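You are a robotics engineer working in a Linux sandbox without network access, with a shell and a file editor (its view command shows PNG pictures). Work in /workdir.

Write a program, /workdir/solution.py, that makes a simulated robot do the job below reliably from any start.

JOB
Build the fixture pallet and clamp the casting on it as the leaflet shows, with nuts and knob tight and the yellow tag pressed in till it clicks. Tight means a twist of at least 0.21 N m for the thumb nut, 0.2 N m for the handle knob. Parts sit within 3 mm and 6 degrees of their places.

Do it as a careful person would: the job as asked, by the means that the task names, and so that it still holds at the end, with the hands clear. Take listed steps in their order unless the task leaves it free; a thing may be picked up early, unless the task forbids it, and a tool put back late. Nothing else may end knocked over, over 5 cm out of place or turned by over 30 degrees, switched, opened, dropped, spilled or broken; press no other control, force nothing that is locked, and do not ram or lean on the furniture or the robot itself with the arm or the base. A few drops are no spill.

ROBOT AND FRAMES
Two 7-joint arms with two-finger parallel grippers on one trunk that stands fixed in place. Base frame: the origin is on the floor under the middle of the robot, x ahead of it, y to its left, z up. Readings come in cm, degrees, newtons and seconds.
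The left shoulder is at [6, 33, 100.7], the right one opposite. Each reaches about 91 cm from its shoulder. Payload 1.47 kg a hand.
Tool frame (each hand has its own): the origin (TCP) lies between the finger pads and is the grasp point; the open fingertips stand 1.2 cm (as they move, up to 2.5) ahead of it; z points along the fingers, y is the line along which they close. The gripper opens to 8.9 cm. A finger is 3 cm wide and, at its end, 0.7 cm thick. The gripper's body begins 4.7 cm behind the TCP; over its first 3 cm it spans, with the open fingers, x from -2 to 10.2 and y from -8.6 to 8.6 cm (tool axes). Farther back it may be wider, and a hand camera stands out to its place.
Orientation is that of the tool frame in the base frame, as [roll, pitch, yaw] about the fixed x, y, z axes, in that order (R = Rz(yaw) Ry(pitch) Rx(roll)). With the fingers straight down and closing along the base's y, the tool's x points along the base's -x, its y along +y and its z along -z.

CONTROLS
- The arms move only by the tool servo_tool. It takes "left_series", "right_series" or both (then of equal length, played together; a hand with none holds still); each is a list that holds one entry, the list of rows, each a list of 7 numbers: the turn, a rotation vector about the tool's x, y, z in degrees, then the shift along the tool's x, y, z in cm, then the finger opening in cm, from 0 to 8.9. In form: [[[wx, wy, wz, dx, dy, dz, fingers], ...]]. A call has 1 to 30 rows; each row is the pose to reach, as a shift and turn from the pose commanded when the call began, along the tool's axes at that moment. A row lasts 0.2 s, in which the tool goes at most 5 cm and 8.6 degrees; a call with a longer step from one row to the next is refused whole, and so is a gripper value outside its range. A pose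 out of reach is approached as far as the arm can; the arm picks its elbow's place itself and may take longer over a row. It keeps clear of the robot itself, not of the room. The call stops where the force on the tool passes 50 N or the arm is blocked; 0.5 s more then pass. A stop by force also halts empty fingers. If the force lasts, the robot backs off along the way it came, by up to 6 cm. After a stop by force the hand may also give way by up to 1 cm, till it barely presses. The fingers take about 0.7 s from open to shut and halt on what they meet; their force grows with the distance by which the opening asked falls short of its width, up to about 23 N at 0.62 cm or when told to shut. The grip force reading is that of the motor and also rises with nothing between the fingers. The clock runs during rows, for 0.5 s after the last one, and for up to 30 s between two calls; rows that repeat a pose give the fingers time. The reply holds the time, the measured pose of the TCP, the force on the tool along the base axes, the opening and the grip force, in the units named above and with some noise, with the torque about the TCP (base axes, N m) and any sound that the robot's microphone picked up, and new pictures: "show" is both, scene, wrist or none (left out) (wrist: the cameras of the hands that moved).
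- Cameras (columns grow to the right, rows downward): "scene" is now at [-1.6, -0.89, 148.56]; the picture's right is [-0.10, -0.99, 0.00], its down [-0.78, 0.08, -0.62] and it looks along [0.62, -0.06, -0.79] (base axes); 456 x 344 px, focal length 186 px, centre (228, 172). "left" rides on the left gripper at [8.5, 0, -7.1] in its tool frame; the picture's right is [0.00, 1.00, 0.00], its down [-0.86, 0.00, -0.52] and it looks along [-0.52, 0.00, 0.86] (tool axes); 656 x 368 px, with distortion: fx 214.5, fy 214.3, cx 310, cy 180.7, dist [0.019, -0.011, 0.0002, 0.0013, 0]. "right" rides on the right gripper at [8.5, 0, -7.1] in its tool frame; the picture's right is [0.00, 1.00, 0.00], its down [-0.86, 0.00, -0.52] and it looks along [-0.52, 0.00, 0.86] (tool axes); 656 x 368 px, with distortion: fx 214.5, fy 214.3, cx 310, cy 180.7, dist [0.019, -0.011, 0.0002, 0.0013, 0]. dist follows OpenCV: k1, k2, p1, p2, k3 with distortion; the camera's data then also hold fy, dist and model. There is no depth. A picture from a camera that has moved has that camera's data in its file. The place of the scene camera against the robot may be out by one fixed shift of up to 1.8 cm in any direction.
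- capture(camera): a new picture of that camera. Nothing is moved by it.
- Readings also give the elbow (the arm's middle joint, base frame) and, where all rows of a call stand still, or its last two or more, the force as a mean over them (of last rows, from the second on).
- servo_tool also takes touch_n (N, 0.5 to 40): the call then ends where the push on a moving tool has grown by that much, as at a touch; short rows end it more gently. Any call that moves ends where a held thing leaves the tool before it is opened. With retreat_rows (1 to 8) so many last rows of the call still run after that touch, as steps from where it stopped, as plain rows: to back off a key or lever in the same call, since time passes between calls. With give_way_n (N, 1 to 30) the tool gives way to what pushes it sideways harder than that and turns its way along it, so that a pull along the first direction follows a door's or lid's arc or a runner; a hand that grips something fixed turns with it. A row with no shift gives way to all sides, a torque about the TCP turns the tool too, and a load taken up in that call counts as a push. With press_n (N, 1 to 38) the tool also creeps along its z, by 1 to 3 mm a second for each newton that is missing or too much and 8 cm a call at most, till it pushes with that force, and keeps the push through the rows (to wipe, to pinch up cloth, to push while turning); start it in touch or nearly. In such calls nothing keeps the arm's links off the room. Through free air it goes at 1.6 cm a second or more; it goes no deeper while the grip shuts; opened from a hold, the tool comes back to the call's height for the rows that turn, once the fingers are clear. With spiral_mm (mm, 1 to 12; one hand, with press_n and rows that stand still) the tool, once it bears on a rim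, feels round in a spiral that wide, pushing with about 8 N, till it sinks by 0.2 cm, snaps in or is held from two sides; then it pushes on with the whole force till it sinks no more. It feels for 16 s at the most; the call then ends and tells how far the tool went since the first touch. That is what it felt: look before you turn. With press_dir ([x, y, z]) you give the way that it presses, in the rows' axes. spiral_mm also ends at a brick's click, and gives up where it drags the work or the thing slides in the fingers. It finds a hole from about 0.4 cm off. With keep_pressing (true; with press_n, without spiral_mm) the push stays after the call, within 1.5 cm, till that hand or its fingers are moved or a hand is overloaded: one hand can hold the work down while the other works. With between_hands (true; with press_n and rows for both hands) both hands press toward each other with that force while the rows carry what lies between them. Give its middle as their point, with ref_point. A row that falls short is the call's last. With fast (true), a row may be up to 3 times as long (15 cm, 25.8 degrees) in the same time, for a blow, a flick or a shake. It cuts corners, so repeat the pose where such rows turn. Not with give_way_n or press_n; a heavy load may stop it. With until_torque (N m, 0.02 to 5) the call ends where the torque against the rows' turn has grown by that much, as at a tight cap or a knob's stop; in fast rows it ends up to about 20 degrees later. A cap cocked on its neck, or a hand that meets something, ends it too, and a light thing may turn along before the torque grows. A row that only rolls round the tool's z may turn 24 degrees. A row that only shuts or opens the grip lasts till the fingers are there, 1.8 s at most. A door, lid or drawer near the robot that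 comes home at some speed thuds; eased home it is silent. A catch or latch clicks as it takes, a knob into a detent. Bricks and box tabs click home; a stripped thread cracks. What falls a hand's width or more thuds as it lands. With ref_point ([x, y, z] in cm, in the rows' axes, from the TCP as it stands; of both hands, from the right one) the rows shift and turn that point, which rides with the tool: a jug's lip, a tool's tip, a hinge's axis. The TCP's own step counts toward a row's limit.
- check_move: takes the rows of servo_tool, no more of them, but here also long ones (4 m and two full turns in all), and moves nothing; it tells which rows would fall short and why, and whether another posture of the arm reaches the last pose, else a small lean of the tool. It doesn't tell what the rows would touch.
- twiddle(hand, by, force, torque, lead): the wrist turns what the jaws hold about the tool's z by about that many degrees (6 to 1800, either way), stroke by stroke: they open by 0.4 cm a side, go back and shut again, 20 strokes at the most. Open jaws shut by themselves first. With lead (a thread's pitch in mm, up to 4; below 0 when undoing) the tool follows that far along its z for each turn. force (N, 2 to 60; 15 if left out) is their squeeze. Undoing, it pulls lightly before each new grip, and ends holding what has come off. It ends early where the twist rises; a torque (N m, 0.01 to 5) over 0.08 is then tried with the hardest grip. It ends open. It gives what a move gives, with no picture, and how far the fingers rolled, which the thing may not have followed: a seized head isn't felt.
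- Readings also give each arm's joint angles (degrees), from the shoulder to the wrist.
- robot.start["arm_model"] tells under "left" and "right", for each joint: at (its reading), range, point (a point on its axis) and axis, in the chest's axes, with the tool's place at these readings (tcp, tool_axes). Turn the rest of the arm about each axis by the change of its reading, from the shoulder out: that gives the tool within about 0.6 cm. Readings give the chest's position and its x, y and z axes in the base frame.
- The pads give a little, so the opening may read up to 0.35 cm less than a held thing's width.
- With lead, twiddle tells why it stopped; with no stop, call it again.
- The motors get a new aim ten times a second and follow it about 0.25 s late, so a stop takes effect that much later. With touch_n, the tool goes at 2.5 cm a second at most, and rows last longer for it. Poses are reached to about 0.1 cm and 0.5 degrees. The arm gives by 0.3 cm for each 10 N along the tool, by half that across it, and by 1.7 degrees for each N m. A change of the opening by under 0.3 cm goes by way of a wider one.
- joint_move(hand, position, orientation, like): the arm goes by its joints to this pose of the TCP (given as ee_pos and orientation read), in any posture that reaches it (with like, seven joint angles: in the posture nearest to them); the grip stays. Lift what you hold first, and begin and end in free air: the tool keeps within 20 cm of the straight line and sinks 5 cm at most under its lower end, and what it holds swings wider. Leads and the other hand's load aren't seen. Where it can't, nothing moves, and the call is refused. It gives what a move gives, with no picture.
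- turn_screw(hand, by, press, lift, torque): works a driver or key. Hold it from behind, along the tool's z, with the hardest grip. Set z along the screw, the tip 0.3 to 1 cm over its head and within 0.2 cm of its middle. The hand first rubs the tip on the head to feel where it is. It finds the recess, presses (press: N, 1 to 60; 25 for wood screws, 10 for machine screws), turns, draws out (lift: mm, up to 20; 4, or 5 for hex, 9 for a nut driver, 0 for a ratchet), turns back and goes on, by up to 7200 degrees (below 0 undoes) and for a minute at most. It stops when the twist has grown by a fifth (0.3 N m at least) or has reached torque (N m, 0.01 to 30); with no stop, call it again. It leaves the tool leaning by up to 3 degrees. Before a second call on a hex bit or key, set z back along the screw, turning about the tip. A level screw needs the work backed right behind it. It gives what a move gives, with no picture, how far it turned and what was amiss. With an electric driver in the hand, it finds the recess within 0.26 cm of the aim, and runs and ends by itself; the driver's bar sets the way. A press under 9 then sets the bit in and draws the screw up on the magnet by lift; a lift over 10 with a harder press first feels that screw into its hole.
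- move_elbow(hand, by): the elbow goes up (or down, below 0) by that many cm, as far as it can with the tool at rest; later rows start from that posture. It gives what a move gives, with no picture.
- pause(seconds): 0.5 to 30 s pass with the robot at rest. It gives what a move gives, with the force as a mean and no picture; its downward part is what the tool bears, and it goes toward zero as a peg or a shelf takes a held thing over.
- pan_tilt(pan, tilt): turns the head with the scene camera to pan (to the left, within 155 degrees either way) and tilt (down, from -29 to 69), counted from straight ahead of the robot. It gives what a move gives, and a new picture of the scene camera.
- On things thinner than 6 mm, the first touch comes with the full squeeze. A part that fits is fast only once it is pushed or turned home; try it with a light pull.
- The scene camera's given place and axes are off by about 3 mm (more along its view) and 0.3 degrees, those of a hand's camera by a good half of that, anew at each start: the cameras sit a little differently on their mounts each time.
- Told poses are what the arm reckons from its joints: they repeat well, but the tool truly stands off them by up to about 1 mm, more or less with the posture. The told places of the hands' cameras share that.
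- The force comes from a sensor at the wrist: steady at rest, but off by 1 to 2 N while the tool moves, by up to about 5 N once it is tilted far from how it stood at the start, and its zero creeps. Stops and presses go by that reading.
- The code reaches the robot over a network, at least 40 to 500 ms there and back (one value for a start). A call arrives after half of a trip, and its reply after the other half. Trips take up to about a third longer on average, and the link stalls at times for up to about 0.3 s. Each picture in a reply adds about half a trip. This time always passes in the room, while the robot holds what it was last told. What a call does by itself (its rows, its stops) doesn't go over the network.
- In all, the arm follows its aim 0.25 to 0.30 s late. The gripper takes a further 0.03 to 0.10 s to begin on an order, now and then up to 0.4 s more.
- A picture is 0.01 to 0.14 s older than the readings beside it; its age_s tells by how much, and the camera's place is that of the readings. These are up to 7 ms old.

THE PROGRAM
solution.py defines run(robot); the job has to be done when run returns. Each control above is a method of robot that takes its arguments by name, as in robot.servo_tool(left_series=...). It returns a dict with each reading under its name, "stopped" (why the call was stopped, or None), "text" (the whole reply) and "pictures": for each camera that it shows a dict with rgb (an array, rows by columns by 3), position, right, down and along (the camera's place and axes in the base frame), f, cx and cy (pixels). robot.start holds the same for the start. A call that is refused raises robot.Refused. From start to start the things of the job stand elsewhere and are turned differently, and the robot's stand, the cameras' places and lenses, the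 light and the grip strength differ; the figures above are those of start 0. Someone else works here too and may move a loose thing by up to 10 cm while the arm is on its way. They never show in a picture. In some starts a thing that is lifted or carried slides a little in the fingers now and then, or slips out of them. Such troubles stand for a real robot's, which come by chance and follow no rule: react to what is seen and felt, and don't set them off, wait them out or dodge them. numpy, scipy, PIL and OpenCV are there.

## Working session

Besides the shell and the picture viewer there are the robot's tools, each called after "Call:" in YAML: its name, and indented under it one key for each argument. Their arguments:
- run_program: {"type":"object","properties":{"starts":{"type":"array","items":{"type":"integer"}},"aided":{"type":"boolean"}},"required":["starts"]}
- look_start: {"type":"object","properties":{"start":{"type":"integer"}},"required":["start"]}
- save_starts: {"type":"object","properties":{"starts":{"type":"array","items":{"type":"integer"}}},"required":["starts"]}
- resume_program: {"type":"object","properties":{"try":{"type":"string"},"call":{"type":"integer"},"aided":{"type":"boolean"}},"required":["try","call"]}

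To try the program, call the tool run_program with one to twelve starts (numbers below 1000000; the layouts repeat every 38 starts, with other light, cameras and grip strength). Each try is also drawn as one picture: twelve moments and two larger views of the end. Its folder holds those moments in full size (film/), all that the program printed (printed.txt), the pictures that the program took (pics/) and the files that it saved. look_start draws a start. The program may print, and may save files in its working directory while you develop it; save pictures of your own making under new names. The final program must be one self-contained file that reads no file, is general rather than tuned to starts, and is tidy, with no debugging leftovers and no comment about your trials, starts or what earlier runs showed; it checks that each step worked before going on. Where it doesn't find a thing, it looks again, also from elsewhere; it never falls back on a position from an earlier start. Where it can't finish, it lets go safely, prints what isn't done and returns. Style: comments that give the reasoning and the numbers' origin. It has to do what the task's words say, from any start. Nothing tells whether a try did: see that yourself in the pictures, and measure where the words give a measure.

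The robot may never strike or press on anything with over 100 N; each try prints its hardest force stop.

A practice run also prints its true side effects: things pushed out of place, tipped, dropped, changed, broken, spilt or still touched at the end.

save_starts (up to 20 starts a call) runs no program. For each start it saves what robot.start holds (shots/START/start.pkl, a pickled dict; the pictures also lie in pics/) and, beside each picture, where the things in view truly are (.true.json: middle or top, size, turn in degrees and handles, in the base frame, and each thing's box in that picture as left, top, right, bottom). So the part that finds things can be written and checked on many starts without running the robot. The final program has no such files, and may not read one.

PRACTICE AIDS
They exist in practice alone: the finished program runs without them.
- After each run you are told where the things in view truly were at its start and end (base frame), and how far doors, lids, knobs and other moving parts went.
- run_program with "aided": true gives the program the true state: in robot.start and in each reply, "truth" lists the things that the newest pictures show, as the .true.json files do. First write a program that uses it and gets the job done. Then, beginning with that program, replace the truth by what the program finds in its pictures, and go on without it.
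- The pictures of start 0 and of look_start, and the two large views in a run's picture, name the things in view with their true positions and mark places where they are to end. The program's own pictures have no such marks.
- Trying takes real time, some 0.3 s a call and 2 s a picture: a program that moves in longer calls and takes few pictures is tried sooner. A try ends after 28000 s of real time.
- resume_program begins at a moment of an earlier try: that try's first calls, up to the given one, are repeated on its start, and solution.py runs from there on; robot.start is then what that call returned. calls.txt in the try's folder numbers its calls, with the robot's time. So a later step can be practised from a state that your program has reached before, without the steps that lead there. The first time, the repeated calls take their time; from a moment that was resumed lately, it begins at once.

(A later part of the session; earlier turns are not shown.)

```bash
cd /workdir && cat src/3_vision* src/4_world*
```

```text
# ---------------------------------------------------------------- pictures

def ramp(value, low, high):
    return np.clip((value - low) / (high - low), 0, 1)


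def blur(image, sigma):
    return cv2.GaussianBlur(image, (0, 0), sigma)


def sample(image, u, v):
    return cv2.remap(image, u.astype(np.float32), v.astype(np.float32), cv2.INTER_LINEAR)


def edge_field(image):
    """Edge strength and direction as a vector at twice the angle, so that dark-on-light equals light-on-dark.

    It is divided by the contrast nearby: faint steel on the grey table then counts like orange on blue.
    """
    dx, dy = (cv2.Scharr(image, -1, *d, scale=1 / 32) for d in ((1, 0), (0, 1)))
    xx, xy, yy = ((a * b).sum(2) for a, b in ((dx, dx), (dx, dy), (dy, dy)))
    contrast = blur(xx + yy, 2.5) + 3 * np.median((xx + yy)[::4, ::4]) + 0.5
    return np.dstack([xx - yy, 2 * xy]) / (2 * contrast[..., None])


class View:
    """One picture, freed of distortion, with its camera's pose and the maps that shapes are matched against."""

    def __init__(self, picture, mount=None, opening=None):
        self.K = np.array([[picture['f'], 0, picture['cx']], [0, picture.get('fy', picture['f']), picture['cy']],
                           [0, 0, 1.]])
        size = picture['rgb'].shape[1::-1]
        maps = cv2.initUndistortRectifyMap(self.K, np.array(picture.get('dist', [0] * 5), float), None, self.K,
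                                           size, cv2.CV_32FC1)
        self.rgb = cv2.remap(np.asarray(picture['rgb']), *maps, cv2.INTER_CUBIC, borderMode=cv2.BORDER_REPLICATE)
        self.told = pose(picture['position'], np.transpose([picture['right'], picture['down'], picture['along']]))
        self.mount = np.eye(4) if mount is None else mount
        free = np.zeros(size[::-1], np.uint8)
        free[3:-3, 3:-3] = 1
        if opening is not None:
            free[-24:] = 0          # the gripper's body
            self.hide_fingers(free, opening)
        self.free = self.open = free      # free of the gripper; and also of tall things in the way
        self.maps = {}

    @property
    def pose(self):
        return self.told @ self.mount

    @property
    def eye(self):
        return self.pose[:3, 3]

    def hide_fingers(self, free, opening):
        axes = np.array([[0, 1, 0], [-0.857, 0, -0.515], [-0.515, 0, 0.857]])   # the camera in the tool frame
        for low, high in gripper_boxes(opening)[:10]:
            q = (grid(*zip(low, high)) - CAMERA) @ axes.T @ self.K.T
            cv2.fillConvexPoly(free, cv2.convexHull(np.round(q[:, :2] / q[:, 2:]).astype(np.int32)), 0)
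        free[:] = cv2.erode(free, np.ones((7, 7), np.uint8))

    def project(self, points, T=None):
        """Column, row and depth of points given in the base frame, or in the frames T."""
        M = (self.K @ inverse(self.pose)[:3] @ (np.eye(4) if T is None else T)).astype(np.float32)
        q = M[..., :3] @ np.swapaxes(np.asarray(points, np.float32), -1, -2) + M[..., 3:]
        depth = np.maximum(q[..., 2, :], 0.1)
        return q[..., 0, :] / depth, q[..., 1, :] / depth, depth

    def sees(self, points):
        u, v, depth = self.project(np.reshape(points, (-1, 3)))
        rows, columns = self.free.shape
        return (depth > 3) & (self.open[np.clip(v, 0, rows - 1).astype(int), np.clip(u, 0, columns - 1).astype(int)] > 0)

    def hide(self, bodies):
        self.open = self.free.copy()
        for points in bodies:
            u, v, depth = self.project(points)
            if depth.min() > 2:
                outline = cv2.convexHull(np.c_[u, v].astype(np.int32))
                cv2.fillConvexPoly(self.open, outline, 0)
                cv2.polylines(self.open, [outline], True, 0, 5)

    def from_above(self, middle, half, scale):
        """Grey picture of a level square round middle; rows run along x and columns along y."""
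        a = np.arange(-int(half * scale), int(half * scale) + 1) / scale
        u, v, _ = self.project(grid(a, a, [0]) + middle)
        return sample(self.rgb, u.reshape(len(a), -1), v.reshape(len(a), -1)).astype(np.float32).mean(2)

    def edges(self, softness, coloured=False):
        """The edges and whether a pixel is free. For coloured parts edges of hue count too: they know neither shadow nor glare."""
        key = softness, coloured
        if key not in self.maps:
            if softness:
                gain = np.float32([np.hypot(1, softness / 1.1)] * 2 + [1])      # makes up for what the blur takes
                self.maps[key] = blur(self.edges(0, coloured), softness) * gain
            else:
                field = edge_field(blur(self.rgb.astype(np.float32), 0.7))
                if coloured:
                    field = 0.7 * field + 0.4 * edge_field(blur(self.balanced()[..., :2] * 150, 0.7))
                self.maps[key] = np.dstack([field * self.free[..., None], self.free]).astype(np.float32)
        return self.maps[key]

    def balanced(self):
        """Log red/green, log blue/green and log brightness, each against the grey of the surroundings."""
        if 'balanced' not in self.maps:
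            r, g, b = cv2.split(np.log(blur(self.rgb.astype(np.float32), 0.7) + 8))
            planes = np.dstack([r - g, b - g, np.maximum(r, np.maximum(g, b))])
            some = planes[::4, ::4][self.free[::4, ::4] > 0]
            grey = some[(np.abs(some[:, 0] - some[:, 1]) < 0.4) & (some[:, 2] > 4.5)]
            self.maps['balanced'] = planes - (np.median(grey, 0) if len(grey) > 200 else np.float32([0, 0, 5.1]))
        return self.maps['balanced']

    def colour(self, name):
        """How well each pixel fits a colour, 0 to 1, paired with whether it is free of the gripper."""
        if name not in self.maps:
            fits = COLOURS[name](*cv2.split(self.balanced()))
            self.maps[name] = np.dstack([fits * self.free, self.free]).astype(np.float32)
        return self.maps[name]

    def redness(self):
        if 'redness' not in self.maps:
            self.maps['redness'] = np.dstack([blur(self.balanced()[..., 0], 1.0), self.free]).astype(np.float32)
        return self.maps['redness']

    def around(self, name):
        """The share of a colour and the density of edges round each pixel, and whether it is free."""
        if ('around', name) not in self.maps:
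            busy = blur(np.linalg.norm(self.edges(1.5)[..., :2], axis=2) ** 2, 6)
            self.maps['around', name] = np.dstack([blur(self.colour(name)[..., 0], 3), busy, self.free]).astype(np.float32)
        return self.maps['around', name]

    def forget(self):
        self.maps = {}


def match(shape, poses, views, softness=0, thin=1):
    """For each pose: how well the shape's outline lies on edges, how well its colour fits, and the pixels of outline seen."""
    sums = np.zeros((4, len(poses)))
    for view in views:
        shown = np.flatnonzero(view.sees(poses[:, :3, 3])) if len(poses) > 500 else np.arange(len(poses))
        for chunk in np.array_split(shown, len(shown) // 1000 + 1) if len(shown) else []:
            T, which = shape.facing(poses[chunk], view.eye)
            edges = shape.outlines[which, ::thin]
            u, v, depth = view.project(edges[..., :3], T)
            du, dv, _ = view.project(edges[..., :3] + edges[..., 3:], T)
            du, dv = du - u, dv - v
            length = np.hypot(du, dv) + 1e-6
            found = sample(view.edges(softness, shape.colour in BRIGHT), u, v)
            weight = length * thin * (depth > 3)
            along = (found[..., 0] * (dv * dv - du * du) - found[..., 1] * 2 * du * dv) / length ** 2
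            sums[:2, chunk] += (weight * along).sum(1), (weight * found[..., 2]).sum(1)
            u, v, depth = view.project(shape.inside, T)
            sums[2:, chunk] += (sample(view.colour(shape.colour), u, v) / depth[..., None]).sum(1).T
    # The added 30 pixels of outline keep a scrap at the picture's border from scoring high.
    return sums[0] / (sums[1] + 30), sums[2] / (sums[3] + 1e-6), sums[1]


def warmth(shape, poses, views):
    """How clearly a lying steel bar stands out on both sides.

    Its outline drowns in its own shadow and glare, but it mirrors the room and so is some 3 % redder than the table.
    """
    radius, low, high = shape.solids[0]
    points = grid([0], np.array([-1.6, -0.45, 0.45, 1.6]) * radius, np.linspace(low + 0.3, high - 0.3, 6))
    sums = np.zeros((2, len(poses)))
    for view in views:
        shown = np.flatnonzero(view.sees(poses[:, :3, 3]))
        for chunk in np.array_split(shown, len(shown) // 5000 + 1) if len(shown) else []:
            u, v, depth = view.project(points, shape.facing(poses[chunk], view.eye)[0])
            red, free = np.moveaxis(sample(view.redness(), u, v).reshape(-1, 4, 6, 2), -1, 0)
            sides = np.clip((red[:, 1:3].mean(1, keepdims=True) - red[:, ::3]) / 0.025, -0.5, 1)
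            weight = free.min(1) / depth.mean(1, keepdims=True)
            sums[:, chunk] += (weight * (sides.mean(1) + sides.min(1)) / 2).sum(1), weight.sum(1)
    return sums[0] / (sums[1] + 0.05)


def merit(shape, poses, views, softness=0, thin=1, held=False):
    """About 0.5 to 0.9 for a part that is really there, and up to 0.35 for chance."""
    edge, colour, _ = match(shape, poses, views, softness, thin)
    score = edge + 0.6 * (np.minimum(colour, 0.85) - 0.85)
    if shape in (POST, SLEEVE) and abs(poses[0, 2, 2]) < 0.6 and not held:
        score += 0.5 * (warmth(shape, poses, views) - 0.35)
    return score


def fit(shape, start, views, reach, axes=np.eye(3), rounds=7, cost=None, held=False):
    """The best pose near start, by cross-entropy search, and its merit.

    reach holds the spreads of shift and turn along the given axes; a zero keeps that freedom fixed.
    cost gives a penalty for poses that are unlikely.
    """
    reach = np.array(reach, float)
    loose = np.flatnonzero(reach)
    mean, spread = np.zeros(len(loose)), np.diag(reach[loose] ** 2)
    pixel = min(np.linalg.norm(v.eye - start[:3, 3]) / v.K[0, 0] for v in views)
    lever = np.array([1, 1, 1] + [np.radians(shape.radius) * 0.6] * 3)[loose] / pixel

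    def moved(steps):
        full = np.zeros((len(steps), 6))
        full[:, loose] = steps
        return pose(start[:3, 3] + full[:, :3] @ axes.T, turn(full[:, 3:] @ axes.T) @ start[:3, :3])

    for left in range(rounds, 0, -1):
        pixels = np.sqrt(np.mean(np.diag(spread) * lever ** 2))
        softness = 0 if left < 3 or pixels < 1.5 else 1.5 if pixels < 4 else 3
        steps = RANDOM.multivariate_normal(mean, spread, 30 * len(loose))
        poses = moved(steps)
        score = merit(shape, poses, views, softness, 2 if softness else 1, held) - (cost(poses) if cost else 0)
        best = steps[np.argsort(-score)[:4 * len(loose)]]
        mean, spread = best.mean(0), 0.15 * spread + np.cov(best.T, bias=True)
    best = moved([mean])
    return best[0], merit(shape, best, views, held=held)[0] - (cost(best)[0] if cost else 0)


# ---------------------------------------------------------------- the pallet

PLATE = 77.2        # height of the pallet's top
# The bushes in the pallet's frame (x away from the robot), with the radii of their bright rings.
BUSHES = np.array([[7.4, 4.0, 0], [7.4, -4.0, 0], [-7.4, 4.0, 0], [-7.4, -4.0, 0], [10.6, -6.6, 0], [-10.4, 6.2, 0]])
BUSH_RINGS = [(0.62, 1.03)] * 5 + [(0.85, 1.25)]


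def peak(score):
    """Where a map is highest, to a fraction of a cell, counted from its middle; None if on its border."""
    i, j = np.unravel_index(score.argmax(), score.shape)
    if not (0 < i < score.shape[0] - 1 and 0 < j < score.shape[1] - 1):
        return None
    shift = [0.5 * (a - c) / (a - 2 * b + c - 1e-9) for a, b, c in (score[i - 1:i + 2, j], score[i, j - 1:j + 2])]
    return np.array([i, j]) + shift - (np.array(score.shape) - 1) / 2


def rough_pallet(scene):
    """The pallet within about 3 cm, as the dark plate with its tongue in the head's picture."""
    middle = np.array([60, 5, PLATE])
    template = np.ones((82, 47), np.float32)        # 2 cells a cm, centred on the plate
    template[16:66, 6:41] = template[5:16, 14:33] = 0
    score = cv2.matchTemplate(np.log(scene.from_above(middle, 48, 2) + 10), template[:72], cv2.TM_CCOEFF_NORMED)
    found = peak(score)
    if found is None or score.max() < 0.5:
        return None
    return pose(middle + np.r_[found / 2 + (2.5, 0), 0])


def sight_bushes(view, pallet, slack):
    """The pixels of the bushes that show whole within slack of where they are expected."""
    sightings = []
    for k, place in enumerate(apply(pallet, BUSHES)):
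        if view.sees(place + circle(1.6, 0, 6)).all() and angle(view.eye - place, Z) < 58:
            inner, outer = BUSH_RINGS[k]
            a = np.arange(-int(12 * outer + 5), int(12 * outer + 5) + 1) / 12
            radius = np.hypot(*np.meshgrid(a, a))
            template = blur(((radius > inner) & (radius < outer)).astype(np.float32), 1.2)
            score = cv2.matchTemplate(view.from_above(place, outer + 0.45 + slack, 12), template, cv2.TM_CCOEFF_NORMED)
            found = peak(score)
            if found is not None and score.max() > 0.8:
                u, v, _ = view.project([place + np.r_[found / 12, 0]])
                sightings.append((k, u[0], v[0]))
    return sightings


def small(step):
    """A pose from a shift and a turn."""
    return pose(step[:3], turn(step[3:6]))


def calibrate(views, pallet):
    """Finds the pallet and how each camera truly sits on its hand, from the bushes seen at many turns of the wrists.

    views maps each hand to its views, which get the corrected mounts. Returns the pallet, what each arm's own
    error adds to its place, and the number of sightings by the worse camera.
    """
    def unpack(v):
        return pose(pallet[:3, 3] + v[:3], turn(Z * v[3]) @ pallet[:3, :3]), v[4:16].reshape(2, 6), v[16:].reshape(2, 3)

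    def misses(v):
        place, mounts, errors = unpack(v)
        # The cameras are off by about 0.2 cm and 0.2 degrees, the arms by up to 0.1 cm, a sighting by 0.3 pixels.
        rows = [v[4:16] / 0.2, v[16:] / 0.06, [(place[2, 3] - PLATE) / 0.03]]
        for side, mount, error in zip(views, mounts, errors):
            for view, sightings in seen[side]:
                view.mount = small(mount)
                u, w, _ = view.project(apply(place, BUSHES[sightings[:, 0].astype(int)]) + error)
                rows += [(u - sightings[:, 1]) / 0.3, (w - sightings[:, 2]) / 0.3]
        return np.concatenate(rows)

    # Bushes lie 3.7 cm apart at the least, so first try starts that are near enough not to mix them up.
    starts = [pose(np.r_[shift, 0]) @ pallet for shift in grid((-3, -1.5, 0, 1.5, 3), (-1.5, 0, 1.5))]
    pallet = max(starts, key=lambda T: sum(len(sight_bushes(v, T, 1.1)) for side in views for v in views[side]))
    for slack in (1.3, 0.4):
        seen = {side: [(v, np.array(s)) for v in views[side] if (s := sight_bushes(v, pallet, slack))] for side in views}
        result = least_squares(lambda v: misses(v - 10), np.full(22, 10.), loss='soft_l1', diff_step=1e-3)
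        pallet, mounts, errors = unpack(result.x - 10)
        for side, mount in zip(views, mounts):
            for view in views[side]:
                view.mount = small(mount)
    return pallet, dict(zip(views, errors)), min(sum(len(s) for _, s in seen[side]) for side in views)
```

```bash
cd /workdir && cat src/5_find*
```

```text
# ---------------------------------------------------------------- the table and what lies on it

# The studs in the pallet's frame: x, y and the height of the tip over the plate.
CENTRE_STUD, HANDLE_STUD = np.array([0, 0, 8.45]), np.array([-15.2, 0, 2.75])
CLAMP_STUDS = np.array([[9.5, 7.55, 11.55], [-9.5, -7.55, 11.55]])
DOWELS = np.array([[-15.2, 3.2, 0.9], [-15.2, -3.2, 0.9]])
TONGUE = -0.3           # the top of the pallet's tongue against the plate
CELL = 0.2              # of the height map

UPRIGHT, LYING, ON_SIDE, INVERTED = np.eye(3), turn(Y * 90), turn(X * 90), turn(X * 180)
# How each part can rest: its axes, and the turn about the vertical after which it looks the same (0: any turn).
RESTS = {
    POST: [(UPRIGHT, 0), (LYING, 360), (INVERTED, 0)],
    TAG: [(UPRIGHT, 0), (INVERTED, 0), (LYING, 360)],
    DATUM: [(UPRIGHT, 0), (LYING, 360)],
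    PILLAR: [(UPRIGHT, 0), (LYING, 180)],
    SPIGOT: [(UPRIGHT, 0), (INVERTED, 0)],
    NUT: [(UPRIGHT, 0), (LYING, 360), (INVERTED, 0)],
    BLOCK: [(UPRIGHT, 180), (ON_SIDE, 180)],
    KNOB: [(UPRIGHT, 0), (INVERTED, 0), (LYING, 360)],
    SLEEVE: [(UPRIGHT, 0), (LYING, 180)],
    CASTING: [(UPRIGHT, 36)],
    FINGER: [(UPRIGHT, 360), (ON_SIDE, 360)],
    WASHER: [(UPRIGHT, 0)],
}


# The merit that a part usually exceeds when it is fitted in the right attitude.
SURE = {POST: 0.5, TAG: 0.55, DATUM: 0.5, PILLAR: 0.7, SPIGOT: 0.65, NUT: 0.58, BLOCK: 0.6, KNOB: 0.42, SLEEVE: 0.55,
        CASTING: 0.65, FINGER: 0.62, WASHER: 0.7}
INVENTORY = [POST] * 4 + [NUT] * 3 + [SLEEVE, FINGER, WASHER] * 2 + [TAG, DATUM, PILLAR, SPIGOT, BLOCK, KNOB, CASTING]


class Thing:
    def __init__(self, shape, T=None, merit=0.0):
        self.shape, self.pose, self.merit = shape, T, merit
        self.leaning = self.checked = self.placed = False
        self.views = []

    @property
    def place(self):
        return self.pose[:3, 3]


class World:
    """What is known of the table: the pallet, the rack, the leaflet and the parts."""

    def __init__(self, pallet):
        self.pallet, self.rack, self.leaflet = pallet, None, None
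        self.things = [Thing(shape) for shape in INVENTORY]

    def on_pallet(self, point):
        return apply(self.pallet, [point])[0]

    def others(self, thing=None):
        return [other for other in self.things if other.pose is not None and other is not thing]

    def on_rack(self, places):
        return apply(self.rack, np.pad(places, ((0, 0), (0, 1))))

    def on_table(self, points, margin=0):
        """The table runs from 24.5 before the pallet's middle and 60 to either side; the leaflet closes it off."""
        x, y, _ = np.moveaxis(apply(inverse(self.pallet), points), -1, 0)
        inside = (x > margin - 24.5) & (x < 32) & (abs(y) < 60 - margin)
        if self.leaflet is not None:
            q = apply(inverse(self.leaflet), points)
            inside &= (q[..., 2] > margin) | (abs(q[..., 1]) > 21 + margin)
        return inside

    def floor(self, points):
        """The height of the table, rack or pallet under points."""
        x, y, _ = np.moveaxis(apply(inverse(self.pallet), points), -1, 0)
        height = np.where((abs(x) < 12.5) & (abs(y) < 8.75), PLATE,
                          np.where((abs(x + 15) < 2.7) & (abs(y) < 4.6), PLATE + TONGUE, TABLE))
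        if self.rack is not None:
            q = apply(inverse(self.rack), points)
            height = np.where((abs(q[..., 0]) < 15.5) & (abs(q[..., 1]) < 13.5), TABLE + 1.6, height)
        return height

    def gap(self, shape, poses):
        """How far the part hangs over what is under it (below 0: sinks in). Stems and washers may be in the rack."""
        points = apply(poses, shape.surface[::2] * (0.9, 0.9, 1))
        gap = (points[..., 2] - self.floor(points)).min(-1)
        if self.rack is not None:
            local = apply(inverse(self.rack), poses[:, :3, 3])[:, None, :2]
            upright = poses[:, 2, 2] > 0.97
            if shape in (POST, TAG, DATUM):
                gap += (shape.solids[0][1] - shape.low) * (upright & (np.linalg.norm(local - RACK_HOLES, axis=2).min(1) < 0.6))
            if shape is WASHER:     # the pins have a collar 0.8 high
                gap -= 0.8 * (np.linalg.norm(local - RACK_PINS, axis=2).min(1) < 0.6)
        return gap

    def settled(self, shape, poses):
        return pose(poses[:, :3, 3] - np.outer(self.gap(shape, poses), Z), poses[:, :3, :3])

    def find_rack(self, views):
        places = grid(span(-25, 25, 2), span(-55, 55, 2), [TABLE + 0.8 - PLATE])
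        poses = self.pallet @ pose(places)
        start = poses[match(RACK, poses, views, 3, 4)[1].argmax()]
        start, _ = fit(RACK, start, views, (2, 2, 0, 0, 0, 5))
        self.rack, score = fit(RACK, start, views, (0.4, 0.4, 0, 0, 0, 1.5))
        if score < 0.25:
            self.rack = None
        return self.rack is not None

    def find_leaflet(self, views, scene):
        """It stands behind the pallet, leaning back by 30 degrees; the head sees all of it, the hands its foot."""
        sheet = spin(Y, -60) @ pose((15.9, 0, 0))
        starts = grid(span(12, 34, 1), span(-36, 36, 1.5), span(-20, 20, 4))
        poses = self.pallet @ pose(np.c_[starts[:, :2], np.full(len(starts), TABLE - PLATE)],
                                   turn(np.outer(starts[:, 2], Z))) @ sheet
        best = poses[np.argsort(-merit(LEAFLET, poses, [scene], 1.5, 2))[:200]]
        start = best[merit(LEAFLET, best, views + [scene], 3, 2).argmax()]
        self.leaflet, score = fit(LEAFLET, start, views + [scene], (1, 1.2, 0, 0, 0, 3), rounds=9)
        return score

    def studs(self):
        return apply(self.pallet, np.vstack([CENTRE_STUD, HANDLE_STUD, CLAMP_STUDS, DOWELS]))

    def heights(self, without=()):
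        """A map of the top of everything; cell (i, j) lies at x = i CELL, y = j CELL - 100."""
        top = np.full((int(130 / CELL), int(200 / CELL)), TABLE, np.float32)

        def cover(points, height):
            outline = cv2.convexHull(np.round((points[:, 1::-1] + (100, 0)) / CELL).astype(np.int32))
            x, y, w, h = cv2.boundingRect(outline)
            patch = top[max(y, 0):y + h, max(x, 0):x + w]
            mask = np.zeros(patch.shape, np.uint8)
            if mask.size:
                cv2.fillConvexPoly(mask, outline - np.int32([max(x, 0), max(y, 0)]), 1)
                patch[mask > 0] = np.maximum(patch[mask > 0], height)

        cover(apply(self.pallet, grid((-12.5, 12.5), (-8.75, 8.75), [0])), PLATE)
        cover(apply(self.pallet, grid((-17.7, 0), (-4.6, 4.6), [0])), PLATE + TONGUE)
        cover(apply(self.pallet, grid((-18.5, 15), (-10, 10), [0])), TABLE + 1.8)      # the rail under it
        for sign in (1, -1):        # what stands on the neighbouring tables
            cover(apply(self.pallet, grid((-25, 50), (70 * sign, 80 * sign), [0])), TABLE + 22)
        for x, y, z in self.studs():
            cover(circle(0.4, 0, 8, x, y), z)
        if self.rack is not None:
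            cover(apply(self.rack, grid((-15.5, 15.5), (-13.5, 13.5), [0])), TABLE + 1.6)
            for x, y in RACK_PINS:
                cover(apply(self.rack, circle(0.4, 0, 8, x, y)), TABLE + (2.9 if x < 0 else 5.0))
        if self.leaflet is not None:
            for up in span(-15.5, 15.5, 1.0):       # in strips, with 0.5 to spare and the stand behind
                strip = apply(self.leaflet, grid([up], (-21.5, 21.5), [0.5]))
                cover(np.vstack([strip, strip + 12 * unit(self.leaflet[:3, 0] * (1, 1, 0))]), strip[0, 2] + 0.9)
        for thing in self.things:
            if thing.pose is None or thing in without:
                continue
            if thing.shape is CASTING:
                for a in range(0, 360, 6):
                    cover(apply(thing.pose @ spin(Z, a), grid((9.0, 10.1), (-0.6, 0.6), [1.7])), thing.place[2] + 1.7)
                for x, y, _ in LUGS:
                    cover(apply(thing.pose, circle(0.65, 1.7, 8, x, y)), thing.place[2] + 1.7)
                cover(apply(thing.pose, circle(9.1, 0, 40)), thing.place[2] - 0.4)
                continue
            for size, low, high in thing.shape.solids + ([(0.87, 1, 2.7)] if thing.shape.ball else []):
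                points = apply(thing.pose, grid((-size[0], size[0]), (-size[1], size[1]), (low, high)) if np.ndim(size)
                               else np.vstack([circle(size, low, 16), circle(size, high, 16)]))
                cover(points, points[:, 2].max())
        return top

    def hide(self, views, others):
        """Marks in the views what the tall ones among the other parts cover."""
        bodies = [apply(thing.pose, thing.shape.surface[::3]) for thing in others if thing.shape is not CASTING]
        bodies = [points for points in bodies if points[:, 2].max() > TABLE + 4]
        for view in views:
            view.hide(bodies)

    def possible(self, shape, poses, others):
        """Which poses lie on the table and clear of the studs, of the other parts and of the rack's and pallet's sides."""
        points = apply(poses, shape.inside[::2])
        clear = self.on_table(points, 0.3) & (points[..., 2] > self.floor(points) - 0.1)
        for other in others:
            if np.linalg.norm(poses[:, :3, 3] - other.place, axis=1).min() < shape.radius + other.shape.radius + 1:
                local = apply(inverse(other.pose), points)
                clear &= ~other.shape.holds(local, 0.15)
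                if other.shape is CASTING:      # something may have fallen into it, but not into its wall
                    clear &= (abs(np.hypot(local[..., 0], local[..., 1]) - 9.6) > 1.3) | (local[..., 2] < -3)
        pins = self.studs()[:4, :2]
        if self.rack is not None and shape not in (WASHER, SLEEVE):
            pins = np.vstack([pins, self.on_rack(RACK_PINS)[:, :2]])
        apart_by = np.linalg.norm(poses[:, None, :2, 3] - pins, axis=2).min(1)
        return clear.all(1) & ((apart_by > 0.9) | (poses[:, 2, 3] > PLATE + 3))

    def refine(self, shape, start, views, slack=0.4, leaning=False):
        """Fits a part near start: resting as it is there or, if leaning, in any attitude that touches the floor."""
        views = nearest(views, start[:3, 3])
        if not views:
            return start, -1.0
        swing = np.degrees(slack / shape.radius) * 1.2
        if leaning:
            return fit(shape, start, views, (slack, slack, slack, swing, swing, 0 if shape.round else swing),
                       start[:3, :3], rounds=9, cost=lambda T: 0.4 * np.maximum(abs(self.gap(shape, T)) - 0.15, 0))
        still = shape.round and abs(start[2, 2]) > 0.99
        for _ in range(2):      # once more if it turns out to stand on something else
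            T, score = fit(shape, start, views, (slack, slack, 0, 0, 0, 0 if still else swing))
            start = self.settled(shape, T[None])[0]
            if abs(start[2, 3] - T[2, 3]) < 0.1:
                return T, score
        return T, score - 0.1

    def sure(self, thing):
        """Whether a thing fits well, and is not a small one so near an edge that it may be leaning on it."""
        edge = np.ptp(self.floor(apply(thing.pose, thing.shape.surface * 1.35))) > 0.5
        return thing.merit > SURE[thing.shape] and not (edge and thing.shape in (NUT, TAG, FINGER))

    def lean(self, thing, views):
        """Tries whether a part that fits poorly at rest fits better leaning, as against the rack's edge."""
        shape = thing.shape
        views = nearest(views, thing.place)
        poses = pose(thing.place + RANDOM.normal(0, 0.5, (2500, 3)), Rotation.random(2500, RANDOM).as_matrix())
        poses = self.settled(shape, poses)
        poses = poses[np.argsort(-merit(shape, poses, views, 1.5, 2))]
        starts = [thing.pose] + list(poses[:3])
        T, score = max((self.refine(shape, start, views, 0.3, True) for start in starts), key=lambda r: r[1])
        # Chance alone gains a little from a slight lean.
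        if score > thing.merit + (0.15 if abs(T[2, :3] if shape is FINGER else T[2, 2]).max() > 0.97 else 0.05):
            thing.pose, thing.merit, thing.leaning = T, score - 0.05, True

    def search(self, shape, views, others, near=None, radius=14, rests=None, count=3):
        """Candidates for a part, best first, from a sweep over the ways it can rest at every free place."""
        step = 1.0 if shape.radius > 4 and shape.colour != 'steel' else 0.6
        places = apply(self.pallet, grid(span(-25, 32, step), span(-60, 60, step), [TABLE - PLATE]))
        places = places[self.on_table(places) & (near is None or np.linalg.norm(places[:, :2] - near[:2], axis=1) < radius)]
        places[:, 2] = self.floor(places)
        found = []
        for axes, period in rests or RESTS[shape]:
            middles = places - Z * (shape.surface @ axes.T)[:, 2].min()
            if self.rack is not None and axes is UPRIGHT and shape in (WASHER, SLEEVE, POST, TAG, DATUM):
                fixtures = self.on_rack(RACK_PINS if shape in (WASHER, SLEEVE) else RACK_HOLES)
                middles = np.vstack([middles, self.settled(shape, pose(fixtures))[:, :3, 3]])
            yaws = turn(np.outer(np.arange(0, period or 1, min(20, 50 / shape.radius)), Z)) @ axes
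            # Of a standing steel part only the top shows well.
            spots = middles + Z * (shape.high if shape.colour == 'steel' and not period else 0)
            poses = pose(middles[promising(shape, spots, views, 1500 if period > 40 else 5000)][:, None], yaws[:1])
            if shape is CASTING:    # its rings tell where it is; only then do the lugs tell its turn
                poses = poses[np.argsort(-merit(shape, poses[:, 0], views, 3, 4))[:20]]
            poses = pose(poses[..., :3, 3], yaws).reshape(-1, 4, 4)
            poses = poses[self.possible(shape, poses, others)] if len(poses) else poses
            if not len(poses):
                continue
            poses = poses[np.argsort(-merit(shape, poses, views, 3, 4))[:1500]]
            poses = poses[np.argsort(-merit(shape, poses, views, 1.5, 2))]
            for _ in range(count):
                if len(poses):
                    thing = Thing(shape, *self.refine(shape, poses[0], views))
                    if period == 360 and thing.merit > 0.2:     # the sweep is too coarse to tell the ends apart
                        other = Thing(shape, *self.refine(shape, end_for_end(shape, thing.pose), views))
                        thing = max(thing, other, key=lambda t: t.merit)
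                    if self.possible(shape, thing.pose[None], others)[0]:
                        found.append(thing)
                    poses = poses[np.linalg.norm(poses[:, :2, 3] - poses[0, :2, 3], axis=1) > 1.5]
        return sorted(found, key=lambda thing: -thing.merit)

    def identify(self, wanted, views, near=None, radius=14):
        """Gives poses to the wanted things, as far as the views show them.

        Parts that are easily told go first, since each takes its place from the rest. Standing posts hide much,
        so they come early; lying ones are hard to see and come late.
        """
        for thing in wanted:
            thing.pose, thing.merit, thing.checked = None, 0.0, False
        order = [CASTING], [BLOCK], [SPIGOT], [PILLAR], [SLEEVE], [WASHER], [DATUM], [POST], [FINGER], [NUT, TAG], [POST], [KNOB]
        for i, kinds in enumerate(order):
            early = kinds in order[i + 1:]
            group = [thing for thing in wanted if thing.shape in kinds and thing.pose is None]
            if not group:
                continue
            others = self.others()
            shapes = [shape for shape in kinds if any(thing.shape is shape for thing in group)]
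            self.hide(views, others)
            found = []
            for stage in ['upright'] + ([] if early else ['fallen', 'leaning']):
                for shape in shapes:
                    rests = RESTS[shape][:1] if stage == 'upright' else RESTS[shape][1:]
                    if stage != 'leaning' and rests:
                        found += self.search(shape, views, others, near, radius, rests, len(group) + 2)
                if stage == 'leaning':
                    for thing in apart(found)[:len(group) + 1]:
                        if thing.shape in (PILLAR, FINGER, NUT, TAG, WASHER, DATUM) and thing.merit > -0.1 and not self.sure(thing):
                            for twin in [Thing(shape, thing.pose, -1.0) for shape in shapes if shape is not thing.shape] + [thing]:
                                self.lean(twin, views)
                                found.append(twin)
                best = apart(found, [thing.shape for thing in group])
                if sum(map(self.sure, best)) == len(group):
                    break
            for thing in group:
                mine = next((t for t in best if t.shape is thing.shape and t.merit > (0.9 if early else 0.45) * SURE[t.shape]), None)
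                if mine:
                    best.remove(mine)
                    thing.pose, thing.merit, thing.leaning = mine.pose, mine.merit, mine.leaning
                    thing.views = nearest(views, mine.place)


def apart(candidates, shapes=None):
    """The best candidates that don't overlap; with shapes, one for each entry at the most."""
    kept, shapes = [], shapes and list(shapes)
    for thing in sorted(candidates, key=lambda t: -t.merit / SURE[t.shape]):
        inside = apply(thing.pose, np.vstack([thing.shape.inside, [0, 0, 0]]))
        if (shapes is None or thing.shape in shapes) and \
                not any(k.shape.holds(apply(inverse(k.pose), inside), 0.2).mean() > 0.2 for k in kept):
            kept.append(thing)
            if shapes is not None:
                shapes.remove(thing.shape)
    return kept


def end_for_end(shape, T):
    """The same lying part with its ends swapped, its main body staying where it is."""
    middle = pose(Z * np.mean(shape.solids[0][1:]))
    body = T @ middle
    return pose(body[:3, 3], turn(Z * 180) @ body[:3, :3]) @ inverse(middle)


def nearest(views, place, count=4):
    return sorted((v for v in views if v.sees(place)[0]), key=lambda v: np.linalg.norm(v.eye - place))[:count]


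def promising(shape, middles, views, count):
    """Indices of the middles that are worth a closer look: of the part's colour, with edges round about."""
    sums = np.zeros((3, len(middles)))
    for view in views:
        shown = np.flatnonzero(view.sees(middles))
        if len(shown):
            u, v, _ = view.project(middles[shown])
            sums[:, shown] += sample(view.around(shape.colour), u[None], v[None])[0].T
    colour, busy = sums[:2] / (sums[2] + 0.01)
    if shape.radius > 4.2 and shape.colour == 'light':
        return np.flatnonzero(sums[2] > 0.5)
    order = np.argsort(-busy * colour)[:count]
    return order[colour[order] > 0.2]
```

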